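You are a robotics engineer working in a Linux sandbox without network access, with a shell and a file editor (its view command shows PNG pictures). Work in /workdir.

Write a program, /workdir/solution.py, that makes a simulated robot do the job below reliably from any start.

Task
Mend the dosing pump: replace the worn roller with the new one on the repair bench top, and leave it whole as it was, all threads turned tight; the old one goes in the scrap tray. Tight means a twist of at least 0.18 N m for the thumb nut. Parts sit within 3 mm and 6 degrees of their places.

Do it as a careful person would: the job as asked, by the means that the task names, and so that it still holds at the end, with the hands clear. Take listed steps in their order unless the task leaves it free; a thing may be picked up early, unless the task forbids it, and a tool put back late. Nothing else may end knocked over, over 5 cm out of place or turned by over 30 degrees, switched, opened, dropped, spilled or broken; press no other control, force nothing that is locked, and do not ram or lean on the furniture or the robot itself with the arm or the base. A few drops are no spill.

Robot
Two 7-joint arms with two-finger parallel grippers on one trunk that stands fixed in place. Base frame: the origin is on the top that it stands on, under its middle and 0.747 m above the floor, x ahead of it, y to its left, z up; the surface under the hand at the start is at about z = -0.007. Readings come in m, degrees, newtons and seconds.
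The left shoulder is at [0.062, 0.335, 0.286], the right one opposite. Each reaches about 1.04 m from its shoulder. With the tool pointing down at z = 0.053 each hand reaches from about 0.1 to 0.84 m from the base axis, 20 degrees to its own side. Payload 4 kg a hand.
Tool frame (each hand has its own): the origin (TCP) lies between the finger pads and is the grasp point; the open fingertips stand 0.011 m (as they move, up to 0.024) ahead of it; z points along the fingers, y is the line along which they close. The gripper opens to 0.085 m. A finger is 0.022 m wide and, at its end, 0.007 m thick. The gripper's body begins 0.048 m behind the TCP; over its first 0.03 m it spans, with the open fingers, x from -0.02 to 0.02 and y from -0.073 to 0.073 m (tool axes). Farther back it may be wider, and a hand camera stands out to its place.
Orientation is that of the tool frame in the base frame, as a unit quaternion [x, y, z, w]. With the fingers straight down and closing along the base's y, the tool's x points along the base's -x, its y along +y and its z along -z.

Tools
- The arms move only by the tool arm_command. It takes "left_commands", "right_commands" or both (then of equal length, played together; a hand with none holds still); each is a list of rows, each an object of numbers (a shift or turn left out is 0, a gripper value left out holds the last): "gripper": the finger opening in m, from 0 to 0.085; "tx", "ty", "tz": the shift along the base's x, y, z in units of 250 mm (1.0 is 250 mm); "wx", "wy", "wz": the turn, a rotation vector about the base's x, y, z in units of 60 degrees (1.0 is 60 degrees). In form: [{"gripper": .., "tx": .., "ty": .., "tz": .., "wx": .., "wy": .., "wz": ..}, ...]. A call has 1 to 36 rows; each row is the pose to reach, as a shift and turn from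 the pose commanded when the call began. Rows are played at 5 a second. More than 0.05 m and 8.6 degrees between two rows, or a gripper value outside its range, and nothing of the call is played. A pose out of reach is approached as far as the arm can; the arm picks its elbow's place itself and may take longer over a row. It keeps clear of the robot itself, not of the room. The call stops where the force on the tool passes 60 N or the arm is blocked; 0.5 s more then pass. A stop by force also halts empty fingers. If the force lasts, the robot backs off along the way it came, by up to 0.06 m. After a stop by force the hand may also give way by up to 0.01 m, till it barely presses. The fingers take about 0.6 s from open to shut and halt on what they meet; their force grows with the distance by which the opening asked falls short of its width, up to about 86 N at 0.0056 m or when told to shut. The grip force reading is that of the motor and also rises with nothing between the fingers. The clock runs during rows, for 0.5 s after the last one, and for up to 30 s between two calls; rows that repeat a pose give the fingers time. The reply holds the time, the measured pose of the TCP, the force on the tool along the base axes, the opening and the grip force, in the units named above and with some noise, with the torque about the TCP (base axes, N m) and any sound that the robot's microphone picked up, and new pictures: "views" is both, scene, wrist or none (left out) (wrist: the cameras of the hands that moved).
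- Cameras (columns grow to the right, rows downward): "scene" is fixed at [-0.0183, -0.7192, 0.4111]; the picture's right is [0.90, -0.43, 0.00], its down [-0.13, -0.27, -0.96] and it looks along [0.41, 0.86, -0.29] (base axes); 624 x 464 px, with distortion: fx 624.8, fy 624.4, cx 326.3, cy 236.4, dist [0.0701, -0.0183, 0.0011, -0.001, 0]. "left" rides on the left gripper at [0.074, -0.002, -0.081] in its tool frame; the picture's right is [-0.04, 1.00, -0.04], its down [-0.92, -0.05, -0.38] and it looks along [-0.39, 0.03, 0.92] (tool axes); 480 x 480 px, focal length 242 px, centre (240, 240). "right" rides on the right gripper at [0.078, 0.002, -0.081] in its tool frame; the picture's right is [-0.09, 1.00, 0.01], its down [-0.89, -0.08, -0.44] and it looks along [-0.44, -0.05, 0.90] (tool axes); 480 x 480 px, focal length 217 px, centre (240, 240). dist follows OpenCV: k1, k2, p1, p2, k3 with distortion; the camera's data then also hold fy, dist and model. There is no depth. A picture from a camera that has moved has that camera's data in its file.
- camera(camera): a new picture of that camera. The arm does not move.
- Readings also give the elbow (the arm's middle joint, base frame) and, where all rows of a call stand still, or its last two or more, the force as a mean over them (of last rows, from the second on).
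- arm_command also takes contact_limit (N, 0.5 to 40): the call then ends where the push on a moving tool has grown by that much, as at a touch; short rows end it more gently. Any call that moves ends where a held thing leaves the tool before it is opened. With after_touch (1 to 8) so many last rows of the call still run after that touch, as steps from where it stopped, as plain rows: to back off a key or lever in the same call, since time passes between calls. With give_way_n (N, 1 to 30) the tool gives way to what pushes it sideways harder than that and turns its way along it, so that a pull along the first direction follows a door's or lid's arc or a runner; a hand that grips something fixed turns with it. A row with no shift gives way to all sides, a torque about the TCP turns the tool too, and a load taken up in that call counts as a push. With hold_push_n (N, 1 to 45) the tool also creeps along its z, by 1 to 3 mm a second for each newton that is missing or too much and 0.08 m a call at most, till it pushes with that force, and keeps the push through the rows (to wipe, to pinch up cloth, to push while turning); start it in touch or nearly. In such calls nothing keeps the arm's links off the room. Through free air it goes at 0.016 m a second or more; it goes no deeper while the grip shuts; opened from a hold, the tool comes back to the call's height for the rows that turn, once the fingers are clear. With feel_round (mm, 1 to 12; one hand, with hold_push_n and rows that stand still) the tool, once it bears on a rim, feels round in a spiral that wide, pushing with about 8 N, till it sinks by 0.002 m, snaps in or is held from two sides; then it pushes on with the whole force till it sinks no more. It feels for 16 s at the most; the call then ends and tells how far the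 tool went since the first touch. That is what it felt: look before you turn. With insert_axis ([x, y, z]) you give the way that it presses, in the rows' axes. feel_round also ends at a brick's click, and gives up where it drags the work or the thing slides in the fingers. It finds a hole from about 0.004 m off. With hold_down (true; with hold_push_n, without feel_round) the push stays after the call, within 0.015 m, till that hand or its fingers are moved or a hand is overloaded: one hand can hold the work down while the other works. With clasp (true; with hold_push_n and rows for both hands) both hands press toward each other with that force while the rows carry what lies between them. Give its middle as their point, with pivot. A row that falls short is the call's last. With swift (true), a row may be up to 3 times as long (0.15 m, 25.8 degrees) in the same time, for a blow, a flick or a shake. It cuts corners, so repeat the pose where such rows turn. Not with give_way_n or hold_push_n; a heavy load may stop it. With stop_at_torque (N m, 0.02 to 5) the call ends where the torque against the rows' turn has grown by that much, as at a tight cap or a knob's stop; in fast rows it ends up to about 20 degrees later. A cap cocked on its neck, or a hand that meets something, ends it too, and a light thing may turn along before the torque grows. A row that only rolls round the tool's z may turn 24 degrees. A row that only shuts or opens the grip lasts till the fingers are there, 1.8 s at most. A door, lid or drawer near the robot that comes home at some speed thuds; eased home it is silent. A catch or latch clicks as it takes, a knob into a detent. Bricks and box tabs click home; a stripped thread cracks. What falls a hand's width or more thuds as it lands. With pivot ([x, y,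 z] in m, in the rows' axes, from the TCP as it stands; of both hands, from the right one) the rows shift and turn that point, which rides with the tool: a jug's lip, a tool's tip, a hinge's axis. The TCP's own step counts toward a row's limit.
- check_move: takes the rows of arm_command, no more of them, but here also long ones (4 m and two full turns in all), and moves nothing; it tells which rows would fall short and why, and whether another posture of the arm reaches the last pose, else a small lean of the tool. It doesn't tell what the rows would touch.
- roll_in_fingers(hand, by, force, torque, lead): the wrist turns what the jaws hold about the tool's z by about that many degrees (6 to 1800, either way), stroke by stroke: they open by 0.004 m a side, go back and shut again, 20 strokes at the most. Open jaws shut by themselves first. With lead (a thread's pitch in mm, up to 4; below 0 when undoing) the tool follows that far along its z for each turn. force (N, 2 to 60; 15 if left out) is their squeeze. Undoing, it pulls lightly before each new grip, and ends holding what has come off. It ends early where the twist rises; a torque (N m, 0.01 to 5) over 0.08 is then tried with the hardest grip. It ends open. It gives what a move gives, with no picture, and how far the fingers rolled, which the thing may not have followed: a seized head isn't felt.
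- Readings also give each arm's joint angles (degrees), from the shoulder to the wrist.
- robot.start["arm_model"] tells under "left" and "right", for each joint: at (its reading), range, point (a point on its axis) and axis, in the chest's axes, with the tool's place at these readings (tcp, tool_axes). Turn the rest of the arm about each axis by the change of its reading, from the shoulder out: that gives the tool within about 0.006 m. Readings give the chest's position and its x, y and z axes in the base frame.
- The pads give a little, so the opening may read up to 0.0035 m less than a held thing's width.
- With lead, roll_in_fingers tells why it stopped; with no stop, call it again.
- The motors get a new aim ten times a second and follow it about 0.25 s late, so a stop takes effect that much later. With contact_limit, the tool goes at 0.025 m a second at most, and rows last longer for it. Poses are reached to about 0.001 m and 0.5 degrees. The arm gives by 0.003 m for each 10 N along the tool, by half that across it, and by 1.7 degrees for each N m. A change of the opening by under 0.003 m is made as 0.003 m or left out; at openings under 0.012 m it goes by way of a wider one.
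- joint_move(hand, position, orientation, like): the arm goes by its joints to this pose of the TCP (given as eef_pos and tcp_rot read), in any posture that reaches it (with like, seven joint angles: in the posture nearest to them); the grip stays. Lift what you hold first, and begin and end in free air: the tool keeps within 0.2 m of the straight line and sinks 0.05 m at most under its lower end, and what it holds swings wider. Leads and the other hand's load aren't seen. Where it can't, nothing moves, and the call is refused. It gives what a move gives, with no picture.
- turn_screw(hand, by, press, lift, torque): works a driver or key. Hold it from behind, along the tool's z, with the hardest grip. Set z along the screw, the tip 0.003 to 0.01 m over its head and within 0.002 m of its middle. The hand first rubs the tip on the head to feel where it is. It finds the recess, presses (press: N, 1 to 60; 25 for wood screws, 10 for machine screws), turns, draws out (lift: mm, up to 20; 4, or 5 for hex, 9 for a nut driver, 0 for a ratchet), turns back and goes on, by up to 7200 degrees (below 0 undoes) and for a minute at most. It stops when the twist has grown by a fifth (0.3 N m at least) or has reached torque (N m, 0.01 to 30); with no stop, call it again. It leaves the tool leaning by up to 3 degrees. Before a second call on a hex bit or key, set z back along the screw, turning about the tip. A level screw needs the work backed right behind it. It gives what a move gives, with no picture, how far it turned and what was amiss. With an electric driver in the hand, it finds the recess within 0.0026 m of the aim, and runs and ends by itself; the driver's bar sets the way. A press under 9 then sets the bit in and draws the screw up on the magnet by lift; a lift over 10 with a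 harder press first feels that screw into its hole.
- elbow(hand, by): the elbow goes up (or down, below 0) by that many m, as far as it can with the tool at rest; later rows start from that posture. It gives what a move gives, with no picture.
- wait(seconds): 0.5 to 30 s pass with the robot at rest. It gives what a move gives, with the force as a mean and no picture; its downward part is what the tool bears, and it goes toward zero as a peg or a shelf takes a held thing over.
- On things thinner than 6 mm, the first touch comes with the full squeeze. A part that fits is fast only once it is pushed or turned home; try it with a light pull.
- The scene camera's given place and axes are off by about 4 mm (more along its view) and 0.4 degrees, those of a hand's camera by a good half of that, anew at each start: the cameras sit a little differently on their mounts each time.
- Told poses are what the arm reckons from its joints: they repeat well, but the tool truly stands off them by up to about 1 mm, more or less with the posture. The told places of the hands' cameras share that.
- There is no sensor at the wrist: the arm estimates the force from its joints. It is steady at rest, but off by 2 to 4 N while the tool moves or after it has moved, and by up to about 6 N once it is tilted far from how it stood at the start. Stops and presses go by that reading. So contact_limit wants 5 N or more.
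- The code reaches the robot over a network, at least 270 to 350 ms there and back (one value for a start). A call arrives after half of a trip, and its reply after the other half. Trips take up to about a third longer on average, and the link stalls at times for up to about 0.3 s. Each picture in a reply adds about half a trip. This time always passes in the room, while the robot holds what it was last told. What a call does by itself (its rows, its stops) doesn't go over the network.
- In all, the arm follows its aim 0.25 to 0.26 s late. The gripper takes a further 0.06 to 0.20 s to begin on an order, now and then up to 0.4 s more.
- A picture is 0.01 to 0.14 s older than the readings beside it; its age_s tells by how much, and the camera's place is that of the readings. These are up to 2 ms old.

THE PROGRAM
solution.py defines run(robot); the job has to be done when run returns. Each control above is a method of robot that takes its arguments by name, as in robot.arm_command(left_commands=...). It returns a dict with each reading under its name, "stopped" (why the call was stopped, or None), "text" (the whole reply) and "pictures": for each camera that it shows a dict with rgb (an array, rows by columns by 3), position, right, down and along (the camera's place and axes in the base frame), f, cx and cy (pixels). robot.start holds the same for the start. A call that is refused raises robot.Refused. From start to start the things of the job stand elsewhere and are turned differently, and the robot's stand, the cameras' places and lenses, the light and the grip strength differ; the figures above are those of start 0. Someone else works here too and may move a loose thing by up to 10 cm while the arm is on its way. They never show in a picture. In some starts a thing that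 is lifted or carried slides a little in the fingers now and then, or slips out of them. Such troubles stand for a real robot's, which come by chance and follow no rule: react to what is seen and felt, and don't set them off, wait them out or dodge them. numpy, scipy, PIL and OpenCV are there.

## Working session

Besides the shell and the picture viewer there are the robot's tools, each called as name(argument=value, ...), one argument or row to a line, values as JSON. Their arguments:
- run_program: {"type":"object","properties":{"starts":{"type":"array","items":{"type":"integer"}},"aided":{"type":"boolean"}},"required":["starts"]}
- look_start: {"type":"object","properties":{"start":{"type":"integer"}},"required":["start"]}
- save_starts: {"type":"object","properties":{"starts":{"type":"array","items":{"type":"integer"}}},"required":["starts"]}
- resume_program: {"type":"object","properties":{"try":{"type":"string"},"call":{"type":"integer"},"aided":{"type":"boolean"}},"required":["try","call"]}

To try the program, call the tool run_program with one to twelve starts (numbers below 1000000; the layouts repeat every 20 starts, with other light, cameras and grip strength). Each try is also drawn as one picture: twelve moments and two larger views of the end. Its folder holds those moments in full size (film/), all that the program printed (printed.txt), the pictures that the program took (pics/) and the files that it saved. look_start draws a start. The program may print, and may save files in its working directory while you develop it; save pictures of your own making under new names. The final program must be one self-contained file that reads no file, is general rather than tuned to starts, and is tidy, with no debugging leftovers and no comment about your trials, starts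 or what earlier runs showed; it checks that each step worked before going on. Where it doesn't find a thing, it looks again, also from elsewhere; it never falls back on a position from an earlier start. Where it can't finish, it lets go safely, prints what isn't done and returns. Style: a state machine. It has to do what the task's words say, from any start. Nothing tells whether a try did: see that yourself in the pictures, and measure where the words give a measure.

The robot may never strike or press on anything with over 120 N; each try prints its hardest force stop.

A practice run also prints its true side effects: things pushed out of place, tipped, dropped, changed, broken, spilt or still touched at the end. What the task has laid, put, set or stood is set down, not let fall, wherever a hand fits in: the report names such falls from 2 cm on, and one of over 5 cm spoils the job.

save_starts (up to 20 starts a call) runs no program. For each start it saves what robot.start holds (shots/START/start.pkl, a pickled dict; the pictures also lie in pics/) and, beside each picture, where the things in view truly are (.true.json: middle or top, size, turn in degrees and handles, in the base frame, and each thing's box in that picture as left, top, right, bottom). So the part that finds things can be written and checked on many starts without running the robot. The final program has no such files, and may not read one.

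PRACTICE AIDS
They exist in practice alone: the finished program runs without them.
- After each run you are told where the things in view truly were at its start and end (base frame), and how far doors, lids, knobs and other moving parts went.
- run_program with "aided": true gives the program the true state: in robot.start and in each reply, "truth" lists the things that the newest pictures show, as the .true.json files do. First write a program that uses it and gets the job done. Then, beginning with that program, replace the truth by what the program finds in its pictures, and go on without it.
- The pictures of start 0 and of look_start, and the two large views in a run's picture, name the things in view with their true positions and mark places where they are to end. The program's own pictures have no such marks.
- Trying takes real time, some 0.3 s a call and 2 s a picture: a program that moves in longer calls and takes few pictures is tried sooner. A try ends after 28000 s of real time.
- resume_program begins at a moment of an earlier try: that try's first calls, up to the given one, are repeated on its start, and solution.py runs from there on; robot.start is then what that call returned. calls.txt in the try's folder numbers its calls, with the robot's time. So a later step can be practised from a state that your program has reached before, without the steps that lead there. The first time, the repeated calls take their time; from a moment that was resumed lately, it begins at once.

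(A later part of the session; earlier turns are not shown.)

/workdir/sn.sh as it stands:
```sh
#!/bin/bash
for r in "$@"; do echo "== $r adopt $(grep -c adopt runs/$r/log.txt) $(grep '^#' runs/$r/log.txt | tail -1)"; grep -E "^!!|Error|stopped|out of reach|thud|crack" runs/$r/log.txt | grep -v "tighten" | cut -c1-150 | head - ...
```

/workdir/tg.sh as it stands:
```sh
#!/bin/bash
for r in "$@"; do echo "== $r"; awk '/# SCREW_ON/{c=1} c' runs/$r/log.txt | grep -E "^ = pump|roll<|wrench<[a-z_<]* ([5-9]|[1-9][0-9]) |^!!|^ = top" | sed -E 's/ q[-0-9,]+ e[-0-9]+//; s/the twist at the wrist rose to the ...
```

run_program(
  starts=[66,67,68,69,70,71,72,73,74,75,76,77],
  aided=true,
)

```text
start 66: the program ran to its end; ended at 1490 s after 453 calls; force stops 0; side effects: none; picture: runs/032_start66/film.png
truly, at the start (base frame, m): roller middle [0.387, 0.017, 0.01], turned -33.0 degrees; roller middle [0.513, -0.005, 0.081], turned -172.0 degrees; roller middle [0.56, 0.002, 0.081], turned -172.0 degrees; rotor plate middle [0.534, 0.019, 0.103], turned -172.0 degrees; pump cover middle [0.536, 0.0, 0.105], turned -172.0 degrees; shaft cap middle [0.535, 0.012, 0.12], turned -172.0 degrees; thumb nut middle [0.544, -0.055, 0.103], turned -172.0 degrees; thumb nut middle [0.589, 0.055, 0.104], turned 157.0 degrees; thumb nut middle [0.471, 0.038, 0.104], turned 42.0 degrees; worn roller middle [0.531, 0.04, 0.081], turned -172.0 degrees; head scrap top [0.795, 0.02, 0.0], turned 154.0 degrees; leaflet middle [0.406, -0.245, 0.123], turned -170.0 degrees; pump body middle [0.534, 0.014, 0.059], turned -172.0 degrees
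truly, at the end (base frame, m): roller middle [0.534, 0.045, 0.081], turned -75.0 degrees; roller middle [0.513, 0.003, 0.081], turned -176.0 degrees; roller middle [0.56, 0.005, 0.081], turned -177.0 degrees; rotor plate middle [0.535, 0.025, 0.103], turned -176.0 degrees; pump cover middle [0.538, 0.006, 0.105], turned -177.0 degrees; shaft cap middle [0.536, 0.018, 0.12], turned 102.0 degrees; thumb nut middle [0.54, -0.05, 0.103], turned -180.0 degrees; thumb nut middle [0.593, 0.056, 0.103], turned 132.0 degrees; thumb nut middle [0.475, 0.049, 0.103], turned -150.0 degrees; worn roller middle [0.804, 0.018, 0.014], turned -111.0 degrees; head scrap top [0.795, 0.02, 0.0], turned 154.0 degrees; pump body middle [0.536, 0.02, 0.059], turned -177.0 degrees; brass piston middle [0.272, -0.848, 0.018], turned -2.0 degrees

start 67: the program ran to its end; ended at 1994 s after 793 calls; force stops 0; side effects: head base was pushed out of place; picture: runs/032_start67/film.png
truly, at the start (base frame, m): roller middle [0.352, 0.06, 0.008], turned -128.0 degrees; roller middle [0.485, -0.025, 0.071], turned -170.0 degrees; roller middle [0.527, -0.018, 0.071], turned -170.0 degrees; rotor plate middle [0.503, -0.003, 0.091], turned -170.0 degrees; pump cover middle [0.506, -0.02, 0.093], turned -170.0 degrees; shaft cap middle [0.504, -0.009, 0.107], turned -170.0 degrees; thumb nut middle [0.514, -0.069, 0.092], turned -170.0 degrees; thumb nut middle [0.551, 0.03, 0.092], turned -170.0 degrees; thumb nut middle [0.447, 0.012, 0.093], turned -27.0 degrees; worn roller middle [0.5, 0.015, 0.071], turned -170.0 degrees; head scrap top [0.695, 0.062, 0.0], turned -169.0 degrees; leaflet middle [0.395, -0.279, 0.122], turned -170.0 degrees; pump body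 middle [0.504, -0.008, 0.052], turned -170.0 degrees; scrap tray middle [0.695, 0.062, 0.01], turned -169.0 degrees
truly, at the end (base frame, m): roller middle [0.428, 0.075, 0.071], turned -149.0 degrees; roller middle [0.434, 0.032, 0.071], turned -142.0 degrees; roller middle [0.468, 0.059, 0.071], turned -142.0 degrees; rotor plate middle [0.44, 0.06, 0.091], turned -142.0 degrees; pump cover middle [0.45, 0.047, 0.093], turned -142.0 degrees; shaft cap middle [0.443, 0.055, 0.107], turned 98.0 degrees; thumb nut middle [0.481, 0.007, 0.092], turned -64.0 degrees; thumb nut middle [0.466, 0.112, 0.092], turned -29.0 degrees; thumb nut middle [0.383, 0.047, 0.092], turned 83.0 degrees; worn roller middle [0.702, 0.058, 0.012], turned -114.0 degrees; head scrap top [0.696, 0.062, 0.0], turned -169.0 degrees; pump body middle [0.442, 0.057, 0.052], turned -142.0 degrees; brass piston middle [0.247, -0.83, 0.02], turned -3.0 degrees

start 68: the program ran to its end; ended at 1306 s after 405 calls; force stops 0; side effects: none; picture: runs/032_start68/film.png
truly, at the start (base frame, m): roller middle [0.593, -0.021, 0.008], turned 143.0 degrees; roller middle [0.502, -0.004, 0.07], turned -9.0 degrees; roller middle [0.46, 0.003, 0.07], turned -9.0 degrees; rotor plate middle [0.478, -0.019, 0.09], turned -9.0 degrees; pump cover middle [0.481, -0.002, 0.091], turned -9.0 degrees; shaft cap middle [0.479, -0.013, 0.105], turned -9.0 degrees; thumb nut middle [0.489, 0.047, 0.09], turned -9.0 degrees; thumb nut middle [0.423, -0.034, 0.091], turned -125.0 degrees; thumb nut middle [0.526, -0.051, 0.091], turned 140.0 degrees; worn roller middle [0.475, -0.037, 0.07], turned -9.0 degrees; head scrap top [0.31, -0.15, -0.001], turned -37.0 degrees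; leaflet middle [0.456, 0.218, 0.135], turned 9.0 degrees; pump body middle [0.479, -0.014, 0.051], turned -9.0 degrees; scrap tray middle [0.31, -0.15, 0.01], turned -37.0 degrees
truly, at the end (base frame, m): roller middle [0.488, -0.035, 0.07], turned -167.0 degrees; roller middle [0.515, -0.002, 0.07], turned -9.0 degrees; roller middle [0.473, 0.004, 0.07], turned -9.0 degrees; rotor plate middle [0.492, -0.017, 0.09], turned -9.0 degrees; pump cover middle [0.494, -0.001, 0.091], turned -9.0 degrees; shaft cap middle [0.492, -0.011, 0.105], turned 78.0 degrees; thumb nut middle [0.502, 0.048, 0.09], turned -96.0 degrees; thumb nut middle [0.436, -0.032, 0.09], turned 149.0 degrees; thumb nut middle [0.539, -0.049, 0.09], turned 49.0 degrees; worn roller middle [0.314, -0.154, 0.012], turned -128.0 degrees; head scrap top [0.31, -0.15, -0.001], turned -37.0 degrees; pump body middle [0.492, -0.013, 0.051], turned -9.0 degrees; scrap tray middle [0.31, -0.15, 0.01], turned -37.0 degrees; leaflet middle [0.472, 0.625, 0.135], turned -163.0 degrees; leaflet middle [0.456, 0.218, 0.135], turned 9.0 degrees; gauge holder middle [0.173, 0.802, 0.005], turned -177.0 degrees

start 69: the program ran to its end; ended at 1280 s after 380 calls; force stops 0; side effects: none; picture: runs/032_start69/film.png
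truly, at the start (base frame, m): roller middle [0.465, -0.151, 0.007], turned 72.0 degrees; roller middle [0.531, 0.018, 0.073], turned 169.0 degrees; roller middle [0.575, 0.009, 0.073], turned 169.0 degrees; rotor plate middle [0.557, 0.033, 0.094], turned 169.0 degrees; pump cover middle [0.553, 0.015, 0.095], turned 169.0 degrees; shaft cap middle [0.555, 0.027, 0.11], turned 169.0 degrees; thumb nut middle [0.543, -0.036, 0.094], turned 169.0 degrees; thumb nut middle [0.616, 0.047, 0.095], turned 33.0 degrees; thumb nut middle [0.508, 0.068, 0.094], turned 169.0 degrees; worn roller middle [0.56, 0.052, 0.073], turned 169.0 degrees; head scrap top [0.749, -0.069, -0.002], turned 160.0 degrees; leaflet middle [0.532, -0.307, 0.132], turned -177.0 degrees; pump body middle [0.556, 0.028, 0.053], turned 169.0 degrees
truly, at the end (base frame, m): roller middle [0.561, 0.052, 0.073], turned 6.0 degrees; roller middle [0.531, 0.018, 0.073], turned 169.0 degrees; roller middle [0.575, 0.009, 0.073], turned 169.0 degrees; rotor plate middle [0.556, 0.033, 0.094], turned 168.0 degrees; pump cover middle [0.552, 0.015, 0.095], turned 169.0 degrees; shaft cap middle [0.555, 0.026, 0.11], turned 89.0 degrees; thumb nut middle [0.543, -0.036, 0.094], turned 136.0 degrees; thumb nut middle [0.616, 0.047, 0.094], turned 1.0 degrees; thumb nut middle [0.508, 0.068, 0.094], turned 142.0 degrees; worn roller middle [0.754, -0.072, 0.011], turned -120.0 degrees; head scrap top [0.749, -0.069, -0.002], turned 160.0 degrees; pump body middle [0.556, 0.028, 0.053], turned 169.0 degrees; brass piston middle [0.274, -0.839, 0.016], turned -3.0 degrees

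start 70: the program ran to its end; ended at 785 s after 249 calls; force stops 0; side effects: none; picture: runs/032_start70/film.png
truly, at the start (base frame, m): roller middle [0.479, 0.155, 0.008], turned -40.0 degrees; roller middle [0.476, -0.037, 0.069], turned 160.0 degrees; roller middle [0.515, -0.051, 0.069], turned 160.0 degrees; rotor plate middle [0.501, -0.027, 0.089], turned 160.0 degrees; pump cover middle [0.496, -0.043, 0.09], turned 160.0 degrees; shaft cap middle [0.499, -0.032, 0.104], turned 160.0 degrees; thumb nut middle [0.479, -0.088, 0.09], turned 39.0 degrees; thumb nut middle [0.558, -0.022, 0.09], turned 109.0 degrees; thumb nut middle [0.461, 0.013, 0.09], turned 28.0 degrees; worn roller middle [0.508, -0.01, 0.069], turned 160.0 degrees; head scrap top [0.779, 0.063, 0.0], turned -165.0 degrees; leaflet middle [0.497, -0.274, 0.126], turned 156.0 degrees; pump body middle [0.5, -0.031, 0.051], turned 160.0 degrees; scrap tray middle [0.779, 0.063, 0.011], turned -165.0 degrees
truly, at the end (base frame, m): roller middle [0.479, 0.155, 0.008], turned -40.0 degrees; roller middle [0.475, -0.036, 0.069], turned 160.0 degrees; roller middle [0.515, -0.051, 0.069], turned 160.0 degrees; rotor plate middle [0.42, 0.236, 0.003], turned -177.0 degrees; pump cover middle [0.171, -0.127, 0.021], turned 124.0 degrees; shaft cap middle [0.531, 0.209, 0.002], turned 105.0 degrees; thumb nut middle [0.59, 0.15, 0.015], turned 24.0 degrees; thumb nut middle [0.38, 0.13, 0.015], turned 83.0 degrees; thumb nut middle [0.3, 0.01, 0.015], turned -33.0 degrees; worn roller middle [0.508, -0.01, 0.069], turned 160.0 degrees; head scrap top [0.779, 0.063, 0.0], turned -165.0 degrees; pump body middle [0.5, -0.031, 0.051], turned 160.0 degrees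; leaflet middle [0.408, -0.592, 0.126], turned -19.0 degrees; brass piston middle [0.185, -0.848, 0.017], turned -7.0 degrees

start 71: the program ran to its end; ended at 1357 s after 386 calls; force stops 0; side effects: none; picture: runs/032_start71/film.png
truly, at the start (base frame, m): roller middle [0.394, 0.055, 0.012], turned -15.0 degrees; roller middle [0.505, 0.081, 0.076], turned -172.0 degrees; roller middle [0.549, 0.086, 0.076], turned -172.0 degrees; rotor plate middle [0.525, 0.102, 0.097], turned -172.0 degrees; pump cover middle [0.527, 0.085, 0.098], turned -172.0 degrees; shaft cap middle [0.526, 0.096, 0.113], turned -172.0 degrees; thumb nut middle [0.534, 0.034, 0.098], turned 102.0 degrees; thumb nut middle [0.575, 0.134, 0.097], turned -172.0 degrees; thumb nut middle [0.468, 0.12, 0.097], turned -172.0 degrees; worn roller middle [0.522, 0.121, 0.076], turned -172.0 degrees; head scrap top [0.824, 0.059, 0.003], turned -156.0 degrees; leaflet middle [0.464, -0.196, 0.134], turned -165.0 degrees; pump body middle [0.525, 0.098, 0.057], turned -172.0 degrees
truly, at the end (base frame, m): roller middle [0.532, 0.117, 0.076], turned -61.0 degrees; roller middle [0.513, 0.077, 0.076], turned -176.0 degrees; roller middle [0.557, 0.081, 0.076], turned -176.0 degrees; rotor plate middle [0.533, 0.098, 0.097], turned -176.0 degrees; pump cover middle [0.535, 0.08, 0.098], turned -176.0 degrees; shaft cap middle [0.534, 0.092, 0.113], turned 104.0 degrees; thumb nut middle [0.538, 0.029, 0.097], turned 143.0 degrees; thumb nut middle [0.586, 0.127, 0.097], turned -130.0 degrees; thumb nut middle [0.478, 0.119, 0.097], turned -144.0 degrees; worn roller middle [0.833, 0.057, 0.016], turned -114.0 degrees; head scrap top [0.825, 0.059,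 0.003], turned -156.0 degrees; pump body middle [0.534, 0.093, 0.057], turned -176.0 degrees; leaflet middle [0.464, -0.196, 0.134], turned -165.0 degrees; brass piston middle [0.376, -0.794, 0.022], turned 6.0 degrees

start 72: the program ran to its end; ended at 723 s after 238 calls; force stops 13, the hardest at 98 N; side effects: head base was pushed out of place; head clip is still touched; head clip does not stay where it was left; picture: runs/032_start72/film.png
truly, at the start (base frame, m): roller middle [0.411, 0.154, 0.007], turned 13.0 degrees; roller middle [0.5, -0.051, 0.07], turned -173.0 degrees; roller middle [0.542, -0.046, 0.07], turned -173.0 degrees; rotor plate middle [0.519, -0.03, 0.089], turned -173.0 degrees; pump cover middle [0.521, -0.047, 0.091], turned -173.0 degrees; shaft cap middle [0.52, -0.036, 0.105], turned -173.0 degrees; thumb nut middle [0.527, -0.096, 0.09], turned -1.0 degrees; thumb nut middle [0.568, 0.001, 0.09], turned 68.0 degrees; thumb nut middle [0.464, -0.013, 0.091], turned 83.0 degrees; worn roller middle [0.516, -0.012, 0.07], turned -173.0 degrees; head scrap top [0.806, 0.035, -0.001], turned 155.0 degrees; pump body middle [0.519, -0.035, 0.051], turned -173.0 degrees; leaflet middle [0.556, -0.335, 0.123], turned 177.0 degrees
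truly, at the end (base frame, m): roller middle [0.411, 0.154, 0.007], turned 13.0 degrees; roller middle [0.376, -0.139, 0.07], turned 164.0 degrees; roller middle [0.417, -0.151, 0.07], turned 164.0 degrees; rotor plate middle [0.402, -0.127, 0.089], turned 164.0 degrees; pump cover middle [0.676, 0.212, 0.02], turned -141.0 degrees; shaft cap middle [0.399, -0.131, 0.111], turned 144.0 degrees; thumb nut middle [0.234, -0.1, 0.015], turned -111.0 degrees; thumb nut middle [0.183, 0.051, 0.005], turned 94.0 degrees; thumb nut middle [0.53, 0.17, 0.015], turned 63.0 degrees; worn roller middle [0.407, -0.109, 0.07], turned 164.0 degrees; head scrap top [0.806, 0.035, -0.001], turned 155.0 degrees; pump body middle [0.4, -0.131, 0.051], turned 164.0 degrees; leaflet middle [0.556, -0.335, 0.123], turned 177.0 degrees; leaflet middle [0.432, -0.607, 0.123], turned -7.0 degrees

start 73: the program ran to its end; ended at 1306 s after 381 calls; force stops 0; side effects: none; picture: runs/032_start73/film.png
truly, at the start (base frame, m): roller middle [0.285, 0.078, 0.006], turned 20.0 degrees; roller middle [0.477, 0.024, 0.071], turned 157.0 degrees; roller middle [0.518, 0.006, 0.071], turned 157.0 degrees; rotor plate middle [0.505, 0.033, 0.092], turned 157.0 degrees; pump cover middle [0.498, 0.016, 0.093], turned 157.0 degrees; shaft cap middle [0.503, 0.027, 0.108], turned 157.0 degrees; thumb nut middle [0.478, -0.031, 0.094], turned -77.0 degrees; thumb nut middle [0.566, 0.034, 0.092], turned 157.0 degrees; thumb nut middle [0.465, 0.078, 0.093], turned 59.0 degrees; worn roller middle [0.513, 0.051, 0.071], turned 157.0 degrees; head scrap top [0.767, -0.017, -0.003], turned -167.0 degrees; leaflet middle [0.439, -0.294, 0.121], turned 170.0 degrees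; pump body middle [0.503, 0.028, 0.051], turned 157.0 degrees
truly, at the end (base frame, m): roller middle [0.514, 0.046, 0.071], turned -46.0 degrees; roller middle [0.478, 0.021, 0.071], turned 155.0 degrees; roller middle [0.518, 0.002, 0.071], turned 155.0 degrees; rotor plate middle [0.507, 0.028, 0.092], turned 154.0 degrees; pump cover middle [0.499, 0.011, 0.093], turned 155.0 degrees; shaft cap middle [0.503, 0.023, 0.108], turned 72.0 degrees; thumb nut middle [0.476, -0.034, 0.092], turned 44.0 degrees; thumb nut middle [0.567, 0.028, 0.092], turned -91.0 degrees; thumb nut middle [0.468, 0.075, 0.092], turned 166.0 degrees; worn roller middle [0.774, -0.021, 0.01], turned -118.0 degrees; head scrap top [0.769, -0.018, -0.003], turned -167.0 degrees; pump body middle [0.504, 0.024, 0.051], turned 155.0 degrees; leaflet middle [0.41, -0.587, 0.121], turned -3.0 degrees; brass piston middle [0.228, -0.834, 0.015], turned -3.0 degrees

start 74: the program ran to its end; ended at 1365 s after 400 calls; force stops 0; side effects: none; picture: runs/032_start74/film.png
truly, at the start (base frame, m): roller middle [0.371, -0.039, 0.012], turned 173.0 degrees; roller middle [0.474, -0.026, 0.082], turned -168.0 degrees; roller middle [0.521, -0.016, 0.082], turned -168.0 degrees; rotor plate middle [0.494, -0.001, 0.104], turned -168.0 degrees; pump cover middle [0.498, -0.02, 0.106], turned -168.0 degrees; shaft cap middle [0.495, -0.007, 0.122], turned -168.0 degrees; thumb nut middle [0.509, -0.074, 0.107], turned 115.0 degrees; thumb nut middle [0.546, 0.038, 0.107], turned 84.0 degrees; thumb nut middle [0.43, 0.014, 0.105], turned -168.0 degrees; worn roller middle [0.489, 0.02, 0.082], turned -168.0 degrees; head scrap top [0.718, 0.087, 0.002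], turned 167.0 degrees; leaflet middle [0.474, -0.3, 0.124], turned -177.0 degrees; pump body middle [0.495, -0.006, 0.061], turned -168.0 degrees
truly, at the end (base frame, m): roller middle [0.49, 0.019, 0.082], turned 130.0 degrees; roller middle [0.474, -0.026, 0.082], turned -168.0 degrees; roller middle [0.521, -0.016, 0.082], turned -168.0 degrees; rotor plate middle [0.493, -0.001, 0.104], turned -169.0 degrees; pump cover middle [0.497, -0.019, 0.106], turned -168.0 degrees; shaft cap middle [0.495, -0.008, 0.122], turned 111.0 degrees; thumb nut middle [0.509, -0.074, 0.105], turned 0.0 degrees; thumb nut middle [0.546, 0.038, 0.105], turned 20.0 degrees; thumb nut middle [0.43, 0.014, 0.105], turned 112.0 degrees; worn roller middle [0.727, 0.081, 0.016], turned -99.0 degrees; head scrap top [0.719, 0.087, 0.002], turned 167.0 degrees; pump body middle [0.495, -0.006, 0.061], turned -168.0 degrees; leaflet middle [0.488, -0.631, 0.124], turned 11.0 degrees; brass piston middle [0.208, -0.858, 0.02], turned -5.0 degrees

start 75: the program ran to its end; ended at 1246 s after 388 calls; force stops 0; side effects: none; picture: runs/032_start75/film.png
truly, at the start (base frame, m): roller middle [0.583, 0.043, 0.01], turned -61.0 degrees; roller middle [0.519, -0.083, 0.077], turned -3.0 degrees; roller middle [0.474, -0.081, 0.077], turned -3.0 degrees; rotor plate middle [0.495, -0.101, 0.098], turned -3.0 degrees; pump cover middle [0.496, -0.083, 0.1], turned -3.0 degrees; shaft cap middle [0.496, -0.095, 0.114], turned -3.0 degrees; thumb nut middle [0.499, -0.03, 0.099], turned -3.0 degrees; thumb nut middle [0.438, -0.124, 0.099], turned -3.0 degrees; thumb nut middle [0.55, -0.13, 0.099], turned -3.0 degrees; worn roller middle [0.494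, -0.121, 0.077], turned -3.0 degrees; head scrap top [0.219, -0.042, 0.0], turned 27.0 degrees; leaflet middle [0.472, 0.219, 0.123], turned -1.0 degrees; pump body middle [0.496, -0.096, 0.056], turned -3.0 degrees; scrap tray middle [0.219, -0.042, 0.011], turned 27.0 degrees
truly, at the end (base frame, m): roller middle [0.495, -0.121, 0.077], turned -11.0 degrees; roller middle [0.519, -0.083, 0.077], turned -3.0 degrees; roller middle [0.474, -0.08, 0.077], turned -3.0 degrees; rotor plate middle [0.496, -0.101, 0.098], turned -3.0 degrees; pump cover middle [0.497, -0.084, 0.1], turned -3.0 degrees; shaft cap middle [0.496, -0.095, 0.114], turned 75.0 degrees; thumb nut middle [0.499, -0.03, 0.099], turned -25.0 degrees; thumb nut middle [0.438, -0.124, 0.099], turned -79.0 degrees; thumb nut middle [0.55, -0.13, 0.099], turned -53.0 degrees; worn roller middle [0.214, -0.051, 0.014], turned -28.0 degrees; head scrap top [0.219, -0.042, 0.0], turned 27.0 degrees; pump body middle [0.496, -0.096, 0.056], turned -3.0 degrees; scrap tray middle [0.219, -0.042, 0.011], turned 27.0 degrees

start 76: the program ran to its end; ended at 824 s after 286 calls; force stops 10, the hardest at 99 N; side effects: head base was pushed out of place; head clip is still touched; picture: runs/032_start76/film.png
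truly, at the start (base frame, m): roller middle [0.577, 0.109, 0.003], turned 142.0 degrees; roller middle [0.436, -0.085, 0.066], turned 6.0 degrees; roller middle [0.393, -0.089, 0.066], turned 6.0 degrees; rotor plate middle [0.416, -0.106, 0.086], turned 6.0 degrees; pump cover middle [0.414, -0.088, 0.088], turned 6.0 degrees; shaft cap middle [0.416, -0.099, 0.102], turned 6.0 degrees; thumb nut middle [0.409, -0.039, 0.088], turned -141.0 degrees; thumb nut middle [0.366, -0.136, 0.087], turned 6.0 degrees; thumb nut middle [0.472, -0.124, 0.087], turned 6.0 degrees; worn roller middle [0.418, -0.124, 0.066], turned 6.0 degrees; head scrap top [0.203, -0.098, -0.005], turned -24.0 degrees; leaflet middle [0.306, 0.13, 0.118], turned -1.0 degrees; pump body middle [0.416, -0.101, 0.047], turned 6.0 degrees; scrap tray middle [0.203, -0.098, 0.005], turned -24.0 degrees
truly, at the end (base frame, m): roller middle [0.577, 0.109, 0.003], turned 142.0 degrees; roller middle [0.676, 0.026, 0.066], turned 37.0 degrees; roller middle [0.642, -0.001, 0.066], turned 38.0 degrees; rotor plate middle [0.67, -0.002, 0.086], turned 39.0 degrees; pump cover middle [0.684, -0.289, 0.017], turned -20.0 degrees; shaft cap middle [0.667, 0.003, 0.102], turned 65.0 degrees; thumb nut middle [0.541, -0.261, 0.011], turned 139.0 degrees; thumb nut middle [0.44, -0.31, 0.011], turned -64.0 degrees; thumb nut middle [0.611, -0.17, 0.011], turned -51.0 degrees; worn roller middle [0.682, -0.017, 0.066], turned 39.0 degrees; head scrap top [0.203, -0.098, -0.005], turned -24.0 degrees; pump body middle [0.668, 0.002, 0.047], turned 38.0 degrees; leaflet middle [0.306, 0.13, 0.118], turned -1.0 degrees; leaflet middle [0.421, 0.533, 0.118], turned -172.0 degrees

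start 77: the program ran to its end; ended at 1249 s after 380 calls; force stops 0; side effects: none; picture: runs/032_start77/film.png
truly, at the start (base frame, m): roller middle [0.554, -0.136, 0.005], turned 47.0 degrees; roller middle [0.527, 0.008, 0.075], turned 6.0 degrees; roller middle [0.48, 0.003, 0.075], turned 6.0 degrees; rotor plate middle [0.505, -0.015, 0.097], turned 6.0 degrees; pump cover middle [0.503, 0.004, 0.099], turned 6.0 degrees; shaft cap middle [0.505, -0.009, 0.114], turned 6.0 degrees; thumb nut middle [0.497, 0.059, 0.098], turned 6.0 degrees; thumb nut middle [0.45, -0.048, 0.099], turned 92.0 degrees; thumb nut middle [0.566, -0.036, 0.098], turned 6.0 degrees; worn roller middle [0.508, -0.036, 0.075], turned 6.0 degrees; head scrap top [0.199, -0.098, -0.004], turned -33.0 degrees; leaflet middle [0.572, 0.305, 0.116], turned -5.0 degrees; pump body middle [0.505, -0.01, 0.054], turned 6.0 degrees; scrap tray middle [0.199, -0.098, 0.007], turned -33.0 degrees
truly, at the end (base frame, m): roller middle [0.52, -0.033, 0.075], turned 167.0 degrees; roller middle [0.539, 0.009, 0.075], turned 7.0 degrees; roller middle [0.492, 0.004, 0.075], turned 7.0 degrees; rotor plate middle [0.518, -0.013, 0.097], turned 7.0 degrees; pump cover middle [0.516, 0.005, 0.099], turned 6.0 degrees; shaft cap middle [0.517, -0.007, 0.114], turned 86.0 degrees; thumb nut middle [0.509, 0.06, 0.098], turned 125.0 degrees; thumb nut middle [0.463, -0.047, 0.098], turned -153.0 degrees; thumb nut middle [0.579, -0.034, 0.098], turned 103.0 degrees; worn roller middle [0.194, -0.108, 0.009], turned -31.0 degrees; head scrap top [0.199, -0.098, -0.004], turned -33.0 degrees; pump body middle [0.517, -0.008, 0.054], turned 7.0 degrees; scrap tray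 middle [0.199, -0.098, 0.007], turned -33.0 degrees; leaflet middle [0.498, 0.595, 0.116], turned -177.0 degrees
```

```bash
cd /workdir; N=10 ./sn.sh 032_start{66,67,68,69,70,71,72,73,74,75,76,77}
```

```text
== 032_start66 adopt 4 # WITHDRAW thumb nut call 452 real 2084
!! PICK_UP: the fingers did not get the thumb nut
!! FIT: the thumb nut does not go onto its seat
!! The pump is mended and the worn roller is scrapped.
== 032_start67 adopt 2 # WITHDRAW thumb nut call 792 real 3568
  155 pull<unsnap 2 t561 [497.3 -6.2 126.9] h42.0 p-1 w16.0 g72 F[-2 4 -0] T-0.04 q28,45,-17,76,13,63,-89 e5 stopped in row 2 (left hand): the arm was
!! DRAW_OFF: the shaft cap does not come off
  177 pull<unsnap 2 t598 [486.3 -0.5 126.9] h42.0 p-1 w16.0 g73 F[-5 3 -1] T-0.03 q29,44,-16,78,12,62,-88 e5 stopped in row 2 (left hand): the arm was
!! DRAW_OFF: the shaft cap does not come off
  223 pull<hold_down 2 t673 [482.8 5.7 126.6] h41.7 p-1 w16.0 g72 F[-4 4 -6] T0.02 q29,43,-15,80,11,61,-87 e4 stopped in row 2 (left hand): the arm wa
!! DRAW_OFF: the shaft cap does not come off
  271 pull<hold_down 2 t759 [478.8 10.8 126.7] h42.2 p-1 w16.0 g73 F[-2 5 -6] T-0.06 q29,42,-14,82,10,60,-87 e4 stopped in row 2 (left hand): the arm 
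!! DRAW_OFF: the shaft cap does not come off
  313 pull<hold_down 2 t836 [474.7 18.1 127.1] h42.1 p-0 w16.0 g73 F[-4 4 -6] T-0.01 q30,41,-12,83,9,60,-86 e4 stopped in row 2 (left hand): the arm w
!! DRAW_OFF: the shaft cap does not come off
== 032_start68 adopt 3 # WITHDRAW thumb nut call 404 real 1996
!! The pump is mended and the worn roller is scrapped.
== 032_start69 adopt 2 # WITHDRAW thumb nut call 379 real 1872
!! The pump is mended and the worn roller is scrapped.
== 032_start70 adopt 2 # WITHDRAW worn roller call 248 real 943
!! NEXT_STEP: the scrap tray is not to be seen
!! NEXT_STEP: the scrap tray is not to be seen
!! NEXT_STEP: the scrap tray is not to be seen
!! NEXT_STEP: the scrap tray is not to be seen
!! NEXT_STEP: the scrap tray is not to be seen
!! NEXT_STEP: the scrap tray is not to be seen
!! NEXT_STEP: the scrap tray is not to be seen
!! NEXT_STEP: the scrap tray is not to be seen
!! NEXT_STEP: the scrap tray is not to be seen
!! NEXT_STEP: the scrap tray is not to be seen
== 032_start71 adopt 3 # WITHDRAW thumb nut call 385 real 1984
!! The pump is mended and the worn roller is scrapped.
== 032_start72 adopt 2 # WITHDRAW shaft cap call 237 real 1401
  172 pull<hold_down 2 t594 [515.8 -34.4 125.3] h41.0 p-1 w15.9 g79 F[0 0 -4] T-0.14 q28,49,-20,68,16,67,-89 e6 stopped in row 2 (left hand): the arm 
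  177 travel<lay 24 t610 [496.3 -37.6 167.5] h33.0 p-1 w0.0 g63 F[-1 1 0] T-0.13 q28,44,-22,70,16,69,-84 e6 stopped in row 3 (left hand): the held thi
!! SET_DOWN: the left arm stopped on its way: stopped in row 3 (left hand): the held thing left the tool; the commanded pose is now the measured one
  222 pull<hold_down 2 t690 [512.8 -25.7 125.6] h41.2 p-0 w15.9 g79 F[0 1 -2] T-0.16 q34,47,-7,70,5,66,-83 e2 stopped in row 2 (left hand): the arm wa
  226 travel<lay 10 t704 [362.4 -40.3 121.3] h4.3 p2 w15.9 g79 F[-0 2 -8] T-0.02 q41,34,-15,98,13,47,-66 e4 stopped in row 8 (left hand): the force on
!! SET_DOWN: the left arm stopped on its way: stopped in row 8 (left hand): the force on the tool passed its limit at 69 N (the readings are from afte
  227 travel<lay 19 t706 [372.3 -49.8 120.9] h4.5 p3 w15.9 g79 F[0 2 -8] T-0.02 q42,35,-14,97,13,47,-67 e4 stopped in row 3 (left hand): the force on 
!! SET_DOWN: the left arm stopped on its way: stopped in row 3 (left hand): the force on the tool passed its limit at 87 N (the readings are from afte
  228 travel<lay 8 t707 [381.0 -64.3 127.2] h4.6 p6 w15.9 g78 F[0 2 3] T-0.32 q45,35,-12,95,14,46,-68 e3 stopped in row 3 (left hand): the force on th
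!! SET_DOWN: the left arm stopped on its way: stopped in row 3 (left hand): the force on the tool passed its limit at 98 N (the readings are from afte
== 032_start73 adopt 3 # WITHDRAW thumb nut call 380 real 1781
!! The pump is mended and the worn roller is scrapped.
== 032_start74 adopt 3 # WITHDRAW thumb nut call 399 real 2038
!! The pump is mended and the worn roller is scrapped.
== 032_start75 adopt 2 # WITHDRAW thumb nut call 387 real 1706
!! The pump is mended and the worn roller is scrapped.
== 032_start76 adopt 2 # WITHDRAW shaft cap call 285 real 1727
!! HOLD_DOWN: the shaft cap does not come off
!! HOLD_DOWN: the shaft cap does not come off
!! HOLD_DOWN: the shaft cap does not come off
!! HOLD_DOWN: the shaft cap does not come off
  277 travel<lay 13 t811 [556.6 -53.5 122.5] h11.4 p1 w15.9 g91 F[1 -0 -3] T0.14 q34,44,9,77,-7,59,-12 e2 stopped in row 11 (right hand): the force on
!! SET_DOWN: the right arm stopped on its way: stopped in row 11 (right hand): the force on the tool passed its limit at 85 N (the readings are from a
  278 travel<lay 14 t812 [565.8 -48.6 122.2] h11.2 p3 w15.9 g91 F[-1 -1 -2] T0.20 q33,44,8,76,-7,58,-13 e2 stopped in row 3 (right hand): the force on
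!! SET_DOWN: the right arm stopped on its way: stopped in row 3 (right hand): the force on the tool passed its limit at 99 N (the readings are from af
  279 travel<lay 9 t814 [575.2 -43.1 122.1] h11.1 p4 w15.9 g92 F[0 -0 -3] T0.10 q34,44,8,76,-7,56,-13 e2 stopped in row 3 (right hand): the force on t
!! SET_DOWN: the right arm stopped on its way: stopped in row 3 (right hand): the force on the tool passed its limit at 74 N (the readings are from af
== 032_start77 adopt 2 # WITHDRAW thumb nut call 379 real 1755
!! The pump is mended and the worn roller is scrapped.
```

```bash
cd /workdir && f(){ sed -E 's/ q[-0-9,]+ e[-0-9]+//; s/stopped in row/ST/; s/\((left|right) hand\)//; s/; the commanded.*//' | cut -c1-190; }; awk '/# UNSNAP/{c=1} c' runs/032_start67/log.txt | head -22 | f; echo; awk '/# HOLD_DOWN/{c=1} c' runs/032_start67/log.txt | head -32 | f; echo ...; grep -B14 -A4 "pop" runs/032_start67/log.txt | head -30 | f
```

```text
# UNSNAP shaft cap call 143 real 830
  144 pull<unsnap 2 t547 [503.6 -8.4 126.9] h41.9 p-0 w16.0 g73 F[-0 1 -6] T0.09 
  145 pull<unsnap 2 t548 [503.6 -8.4 126.9] h41.9 p-0 w16.0 g72 F[1 0 -12] T0.08 
  146 pull<unsnap 2 t550 [503.2 -8.0 126.9] h41.9 p-0 w16.0 g72 F[1 -0 -17] T0.08 
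  147 pull<unsnap 2 t551 [501.8 -7.2 126.8] h41.9 p-0 w16.0 g73 F[-1 2 -22] T-0.17 
  148 pull<unsnap 2 t552 [501.8 -7.2 126.8] h41.9 p-0 w16.0 g73 F[-0 1 -25] T-0.16 
  149 pull<unsnap 2 t554 [500.9 -6.7 126.8] h41.9 p-0 w16.0 g73 F[0 1 -25] T-0.15 
  150 pull<unsnap 2 t555 [500.4 -6.9 126.9] h41.9 p-0 w16.0 g73 F[0 2 -25] T-0.11 
  151 pull<unsnap 2 t556 [499.2 -6.6 126.9] h41.9 p-1 w16.0 g72 F[-0 1 -26] T-0.02 
  152 pull<unsnap 2 t557 [498.6 -6.0 126.9] h42.0 p-1 w16.0 g72 F[1 2 -26] T0.02 
  153 pull<unsnap 2 t558 [498.2 -6.1 127.0] h42.0 p-1 w16.0 g73 F[-1 4 -26] T0.01 
  154 pull<unsnap 2 t560 [497.8 -5.6 127.1] h42.0 p-1 w16.0 g73 F[0 2 -26] T0.01 
  155 pull<unsnap 2 t561 [497.3 -6.2 126.9] h42.0 p-1 w16.0 g72 F[-2 4 -0] T-0.04 ST 2 : the arm was blocked
# DRAW_OFF shaft cap call 155 real 873
  156 feel<draw_off 5 t563 [496.5 -5.6 127.0] h42.0 p-1 w16.0 g73 F[2 0 -13] T-0.05 
  157 feel<draw_off 4 t565 [493.6 -3.8 127.0] h42.0 p-1 w16.0 g73 F[-0 1 -22] T-0.07 
  158 draw_off 6 t567 [495.0 -4.3 126.9] h42.0 p-1 w16.0 g72 F[-7 6 1] T-0.05 
!! DRAW_OFF: the shaft cap does not come off
# BACK_OFF shaft cap call 158 real 887
  159 grip<let_go<back_off 1 t569 [495.2 -4.5 127.4] h42.0 p-1 w28.0 g0 F[-1 2 1] T0.01 
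  160 let_go<back_off 3 t570 [496.3 -5.2 152.1] h42.0 p-1 w28.0 g0 F[-2 3 -1] T-0.17 
# NEXT_STEP shaft cap call 160 real 892

# HOLD_DOWN shaft cap call 197 real 996
  198 grip<hold_down 1 t635 [199.8 -650.3 400.6] h-149.8 p-0 w0.0 g58 F[-1 -3 0] T-0.06 
  199 hold_down 36 t643 [542.1 -45.9 109.4] h-72.5 p-35 w0.0 g58 F[-1 -4 1] T-0.17 
  200 hold_down 1 t644 [539.7 -39.4 92.9] h-72.5 p-35 w0.0 g58 F[0 -4 2] T-0.30 
  201 feel<touch<hold_down 1 t645 [539.8 -39.0 86.9] h-72.5 p-35 w0.0 g58 F[-0 -4 2] T-0.23 
  202 feel<touch<hold_down 12 t648 [540.0 -39.0 80.9] h-72.5 p-35 w0.0 g58 F[-0 -4 3] T-0.17 TOUCH9
  203 hold_down 1 t649 [540.1 -38.9 80.9] h-72.4 p-35 w0.0 g58 F[0 -4 6] T-0.18 
  204 hold_down 1 t650 [540.1 -38.9 80.9] h-72.5 p-35 w0.0 g58 F[-1 -6 10] T-0.17 
  205 hold_down 1 t651 [540.1 -38.9 80.9] h-72.5 p-35 w0.0 g62 F[-3 -8 14] T-0.16 
  206 hold_down 1 t652 [540.2 -38.8 80.9] h-72.5 p-35 w0.0 g63 F[-5 -11 19] T-0.16 
  207 hold_down 1 t653 [540.1 -38.8 80.9] h-72.4 p-35 w0.0 g63 F[-5 -11 22] T-0.10 
  208 hold_down 1 t654 [540.1 -38.8 80.9] h-72.4 p-35 w0.0 g62 F[-6 -13 26] T-0.13 
  209 hold_down 1 t655 [540.1 -38.8 80.9] h-72.5 p-35 w0.0 g63 F[-7 -14 29] T-0.14 
  210 hold_down 1 t656 [540.2 -38.8 80.9] h-72.6 p-35 w0.0 g63 F[-9 -16 33] T-0.10 
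  211 pull<hold_down 2 t658 [485.1 1.1 126.7] h41.7 p-0 w16.0 g73 F[-2 3 -11] T-0.17 
  212 pull<hold_down 2 t659 [485.5 1.9 126.7] h41.7 p-0 w16.0 g72 F[0 3 -16] T-0.10 
  213 pull<hold_down 2 t660 [485.6 1.9 126.7] h41.7 p-0 w16.0 g72 F[2 2 -22] T-0.11 
  214 pull<hold_down 2 t661 [485.6 2.4 126.7] h41.7 p-0 w16.0 g72 F[3 1 -26] T-0.20 
  215 pull<hold_down 2 t662 [485.4 3.3 126.6] h41.8 p0 w16.0 g72 F[3 1 -31] T-0.20 
  216 pull<hold_down 2 t664 [485.2 3.8 126.6] h41.8 p-0 w16.0 g73 F[4 0 -31] T-0.14 
  217 pull<hold_down 2 t665 [485.1 3.9 126.8] h41.8 p-0 w16.0 g72 F[6 0 -32] T-0.12 
  218 pull<hold_down 2 t666 [484.7 4.3 126.8] h41.8 p-0 w16.0 g73 F[7 -1 -32] T0.01 
  219 pull<hold_down 2 t668 [484.4 4.5 126.8] h41.8 p-0 w16.0 g73 F[7 -0 -32] T-0.04 
  220 pull<hold_down 2 t669 [483.8 5.0 126.5] h41.9 p-0 w16.0 g73 F[7 -0 -33] T-0.02 
  221 pull<hold_down 2 t670 [483.9 5.0 126.5] h41.8 p-0 w16.0 g73 F[8 -1 -33] T-0.02 
  222 pull<hold_down 2 t671 [483.5 5.3 126.4] h41.8 p-0 w16.0 g73 F[8 -1 -34] T-0.12 
  223 pull<hold_down 2 t673 [482.8 5.7 126.6] h41.7 p-1 w16.0 g72 F[-4 4 -6] T0.02 ST 2 : the arm was blocked
  224 hold_down 36 t682 [282.2 -633.5 365.7] h-138.4 p-6 w0.0 g58 F[0 -2 2] T-0.09 
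  225 hold_down 5 t684 [200.6 -647.5 417.8] h-149.1 p-1 w0.0 g58 F[-2 -1 1] T-0.20 
# DRAW_OFF shaft cap call 225 real 1140
  226 feel<draw_off 5 t686 [482.7 5.7 126.6] h41.8 p-1 w16.0 g73 F[-3 3 -6] T0.08 TOUCH5
  227 draw_off 1 t687 [482.7 5.7 126.6] h41.8 p-1 w16.0 g73 F[-3 3 -6] T0.08 
...
  504 hold_down 1 t1186 [513.8 38.2 81.1] h-47.7 p-35 w0.0 g58 F[2 -4 6] T-0.18 
  505 hold_down 1 t1187 [513.8 38.2 81.1] h-47.8 p-36 w0.0 g58 F[0 -6 9] T-0.18 
  506 hold_down 1 t1188 [513.8 38.2 81.1] h-47.7 p-35 w0.0 g59 F[1 -6 12] T-0.18 
  507 hold_down 1 t1189 [513.8 38.2 81.1] h-47.8 p-36 w0.0 g59 F[-1 -9 17] T-0.19 
  508 hold_down 1 t1190 [513.8 38.2 81.1] h-47.7 p-35 w0.0 g58 F[-1 -10 20] T-0.16 
  509 hold_down 1 t1191 [513.8 38.3 81.1] h-47.8 p-36 w0.0 g63 F[-2 -12 24] T-0.17 
  510 hold_down 1 t1192 [513.8 38.3 81.1] h-47.7 p-35 w0.0 g63 F[-2 -13 27] T-0.15 
  511 hold_down 1 t1194 [513.8 38.3 81.1] h-47.8 p-36 w0.0 g63 F[-3 -15 31] T-0.14 
  512 pull<hold_down 2 t1195 [445.6 51.0 127.7] h43.6 p-0 w16.0 g73 F[-2 2 -10] T-0.05 
  513 pull<hold_down 2 t1196 [445.6 51.5 127.8] h43.7 p-0 w16.0 g72 F[1 1 -16] T-0.06 
  514 pull<hold_down 2 t1197 [445.6 51.4 127.8] h43.7 p-0 w16.0 g73 F[3 1 -22] T-0.07 
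  515 pull<hold_down 2 t1198 [445.2 52.5 127.7] h43.7 p-0 w16.0 g73 F[5 0 -28] T0.01 
  516 pull<hold_down 2 t1200 [445.0 53.4 127.8] h43.7 p-0 w16.0 g73 F[5 0 -32] T-0.06 
  517 pull<hold_down 2 t1201 [444.2 54.3 128.0] h43.8 p-0 w16.0 g73 F[6 0 -38] T-0.03 
  518 pull<hold_down 2 t1203 [444.8 51.5 147.6] h43.5 p-0 w16.0 g72 F[-3 2 -1] T0.00  heard: pop
  519 hold_down 36 t1212 [334.2 -620.1 347.6] h-129.8 p-7 w0.0 g58 F[0 -2 2] T-0.05 
  520 hold_down 7 t1214 [200.5 -650.2 400.4] h-150.3 p-0 w0.0 g59 F[1 0 1] T0.07 
# DRAW_OFF shaft cap call 520 real 2440
  521 feel<draw_off 5 t1216 [445.0 51.5 156.4] h43.5 p-0 w16.0 g72 F[-2 1 -1] T-0.05 
```

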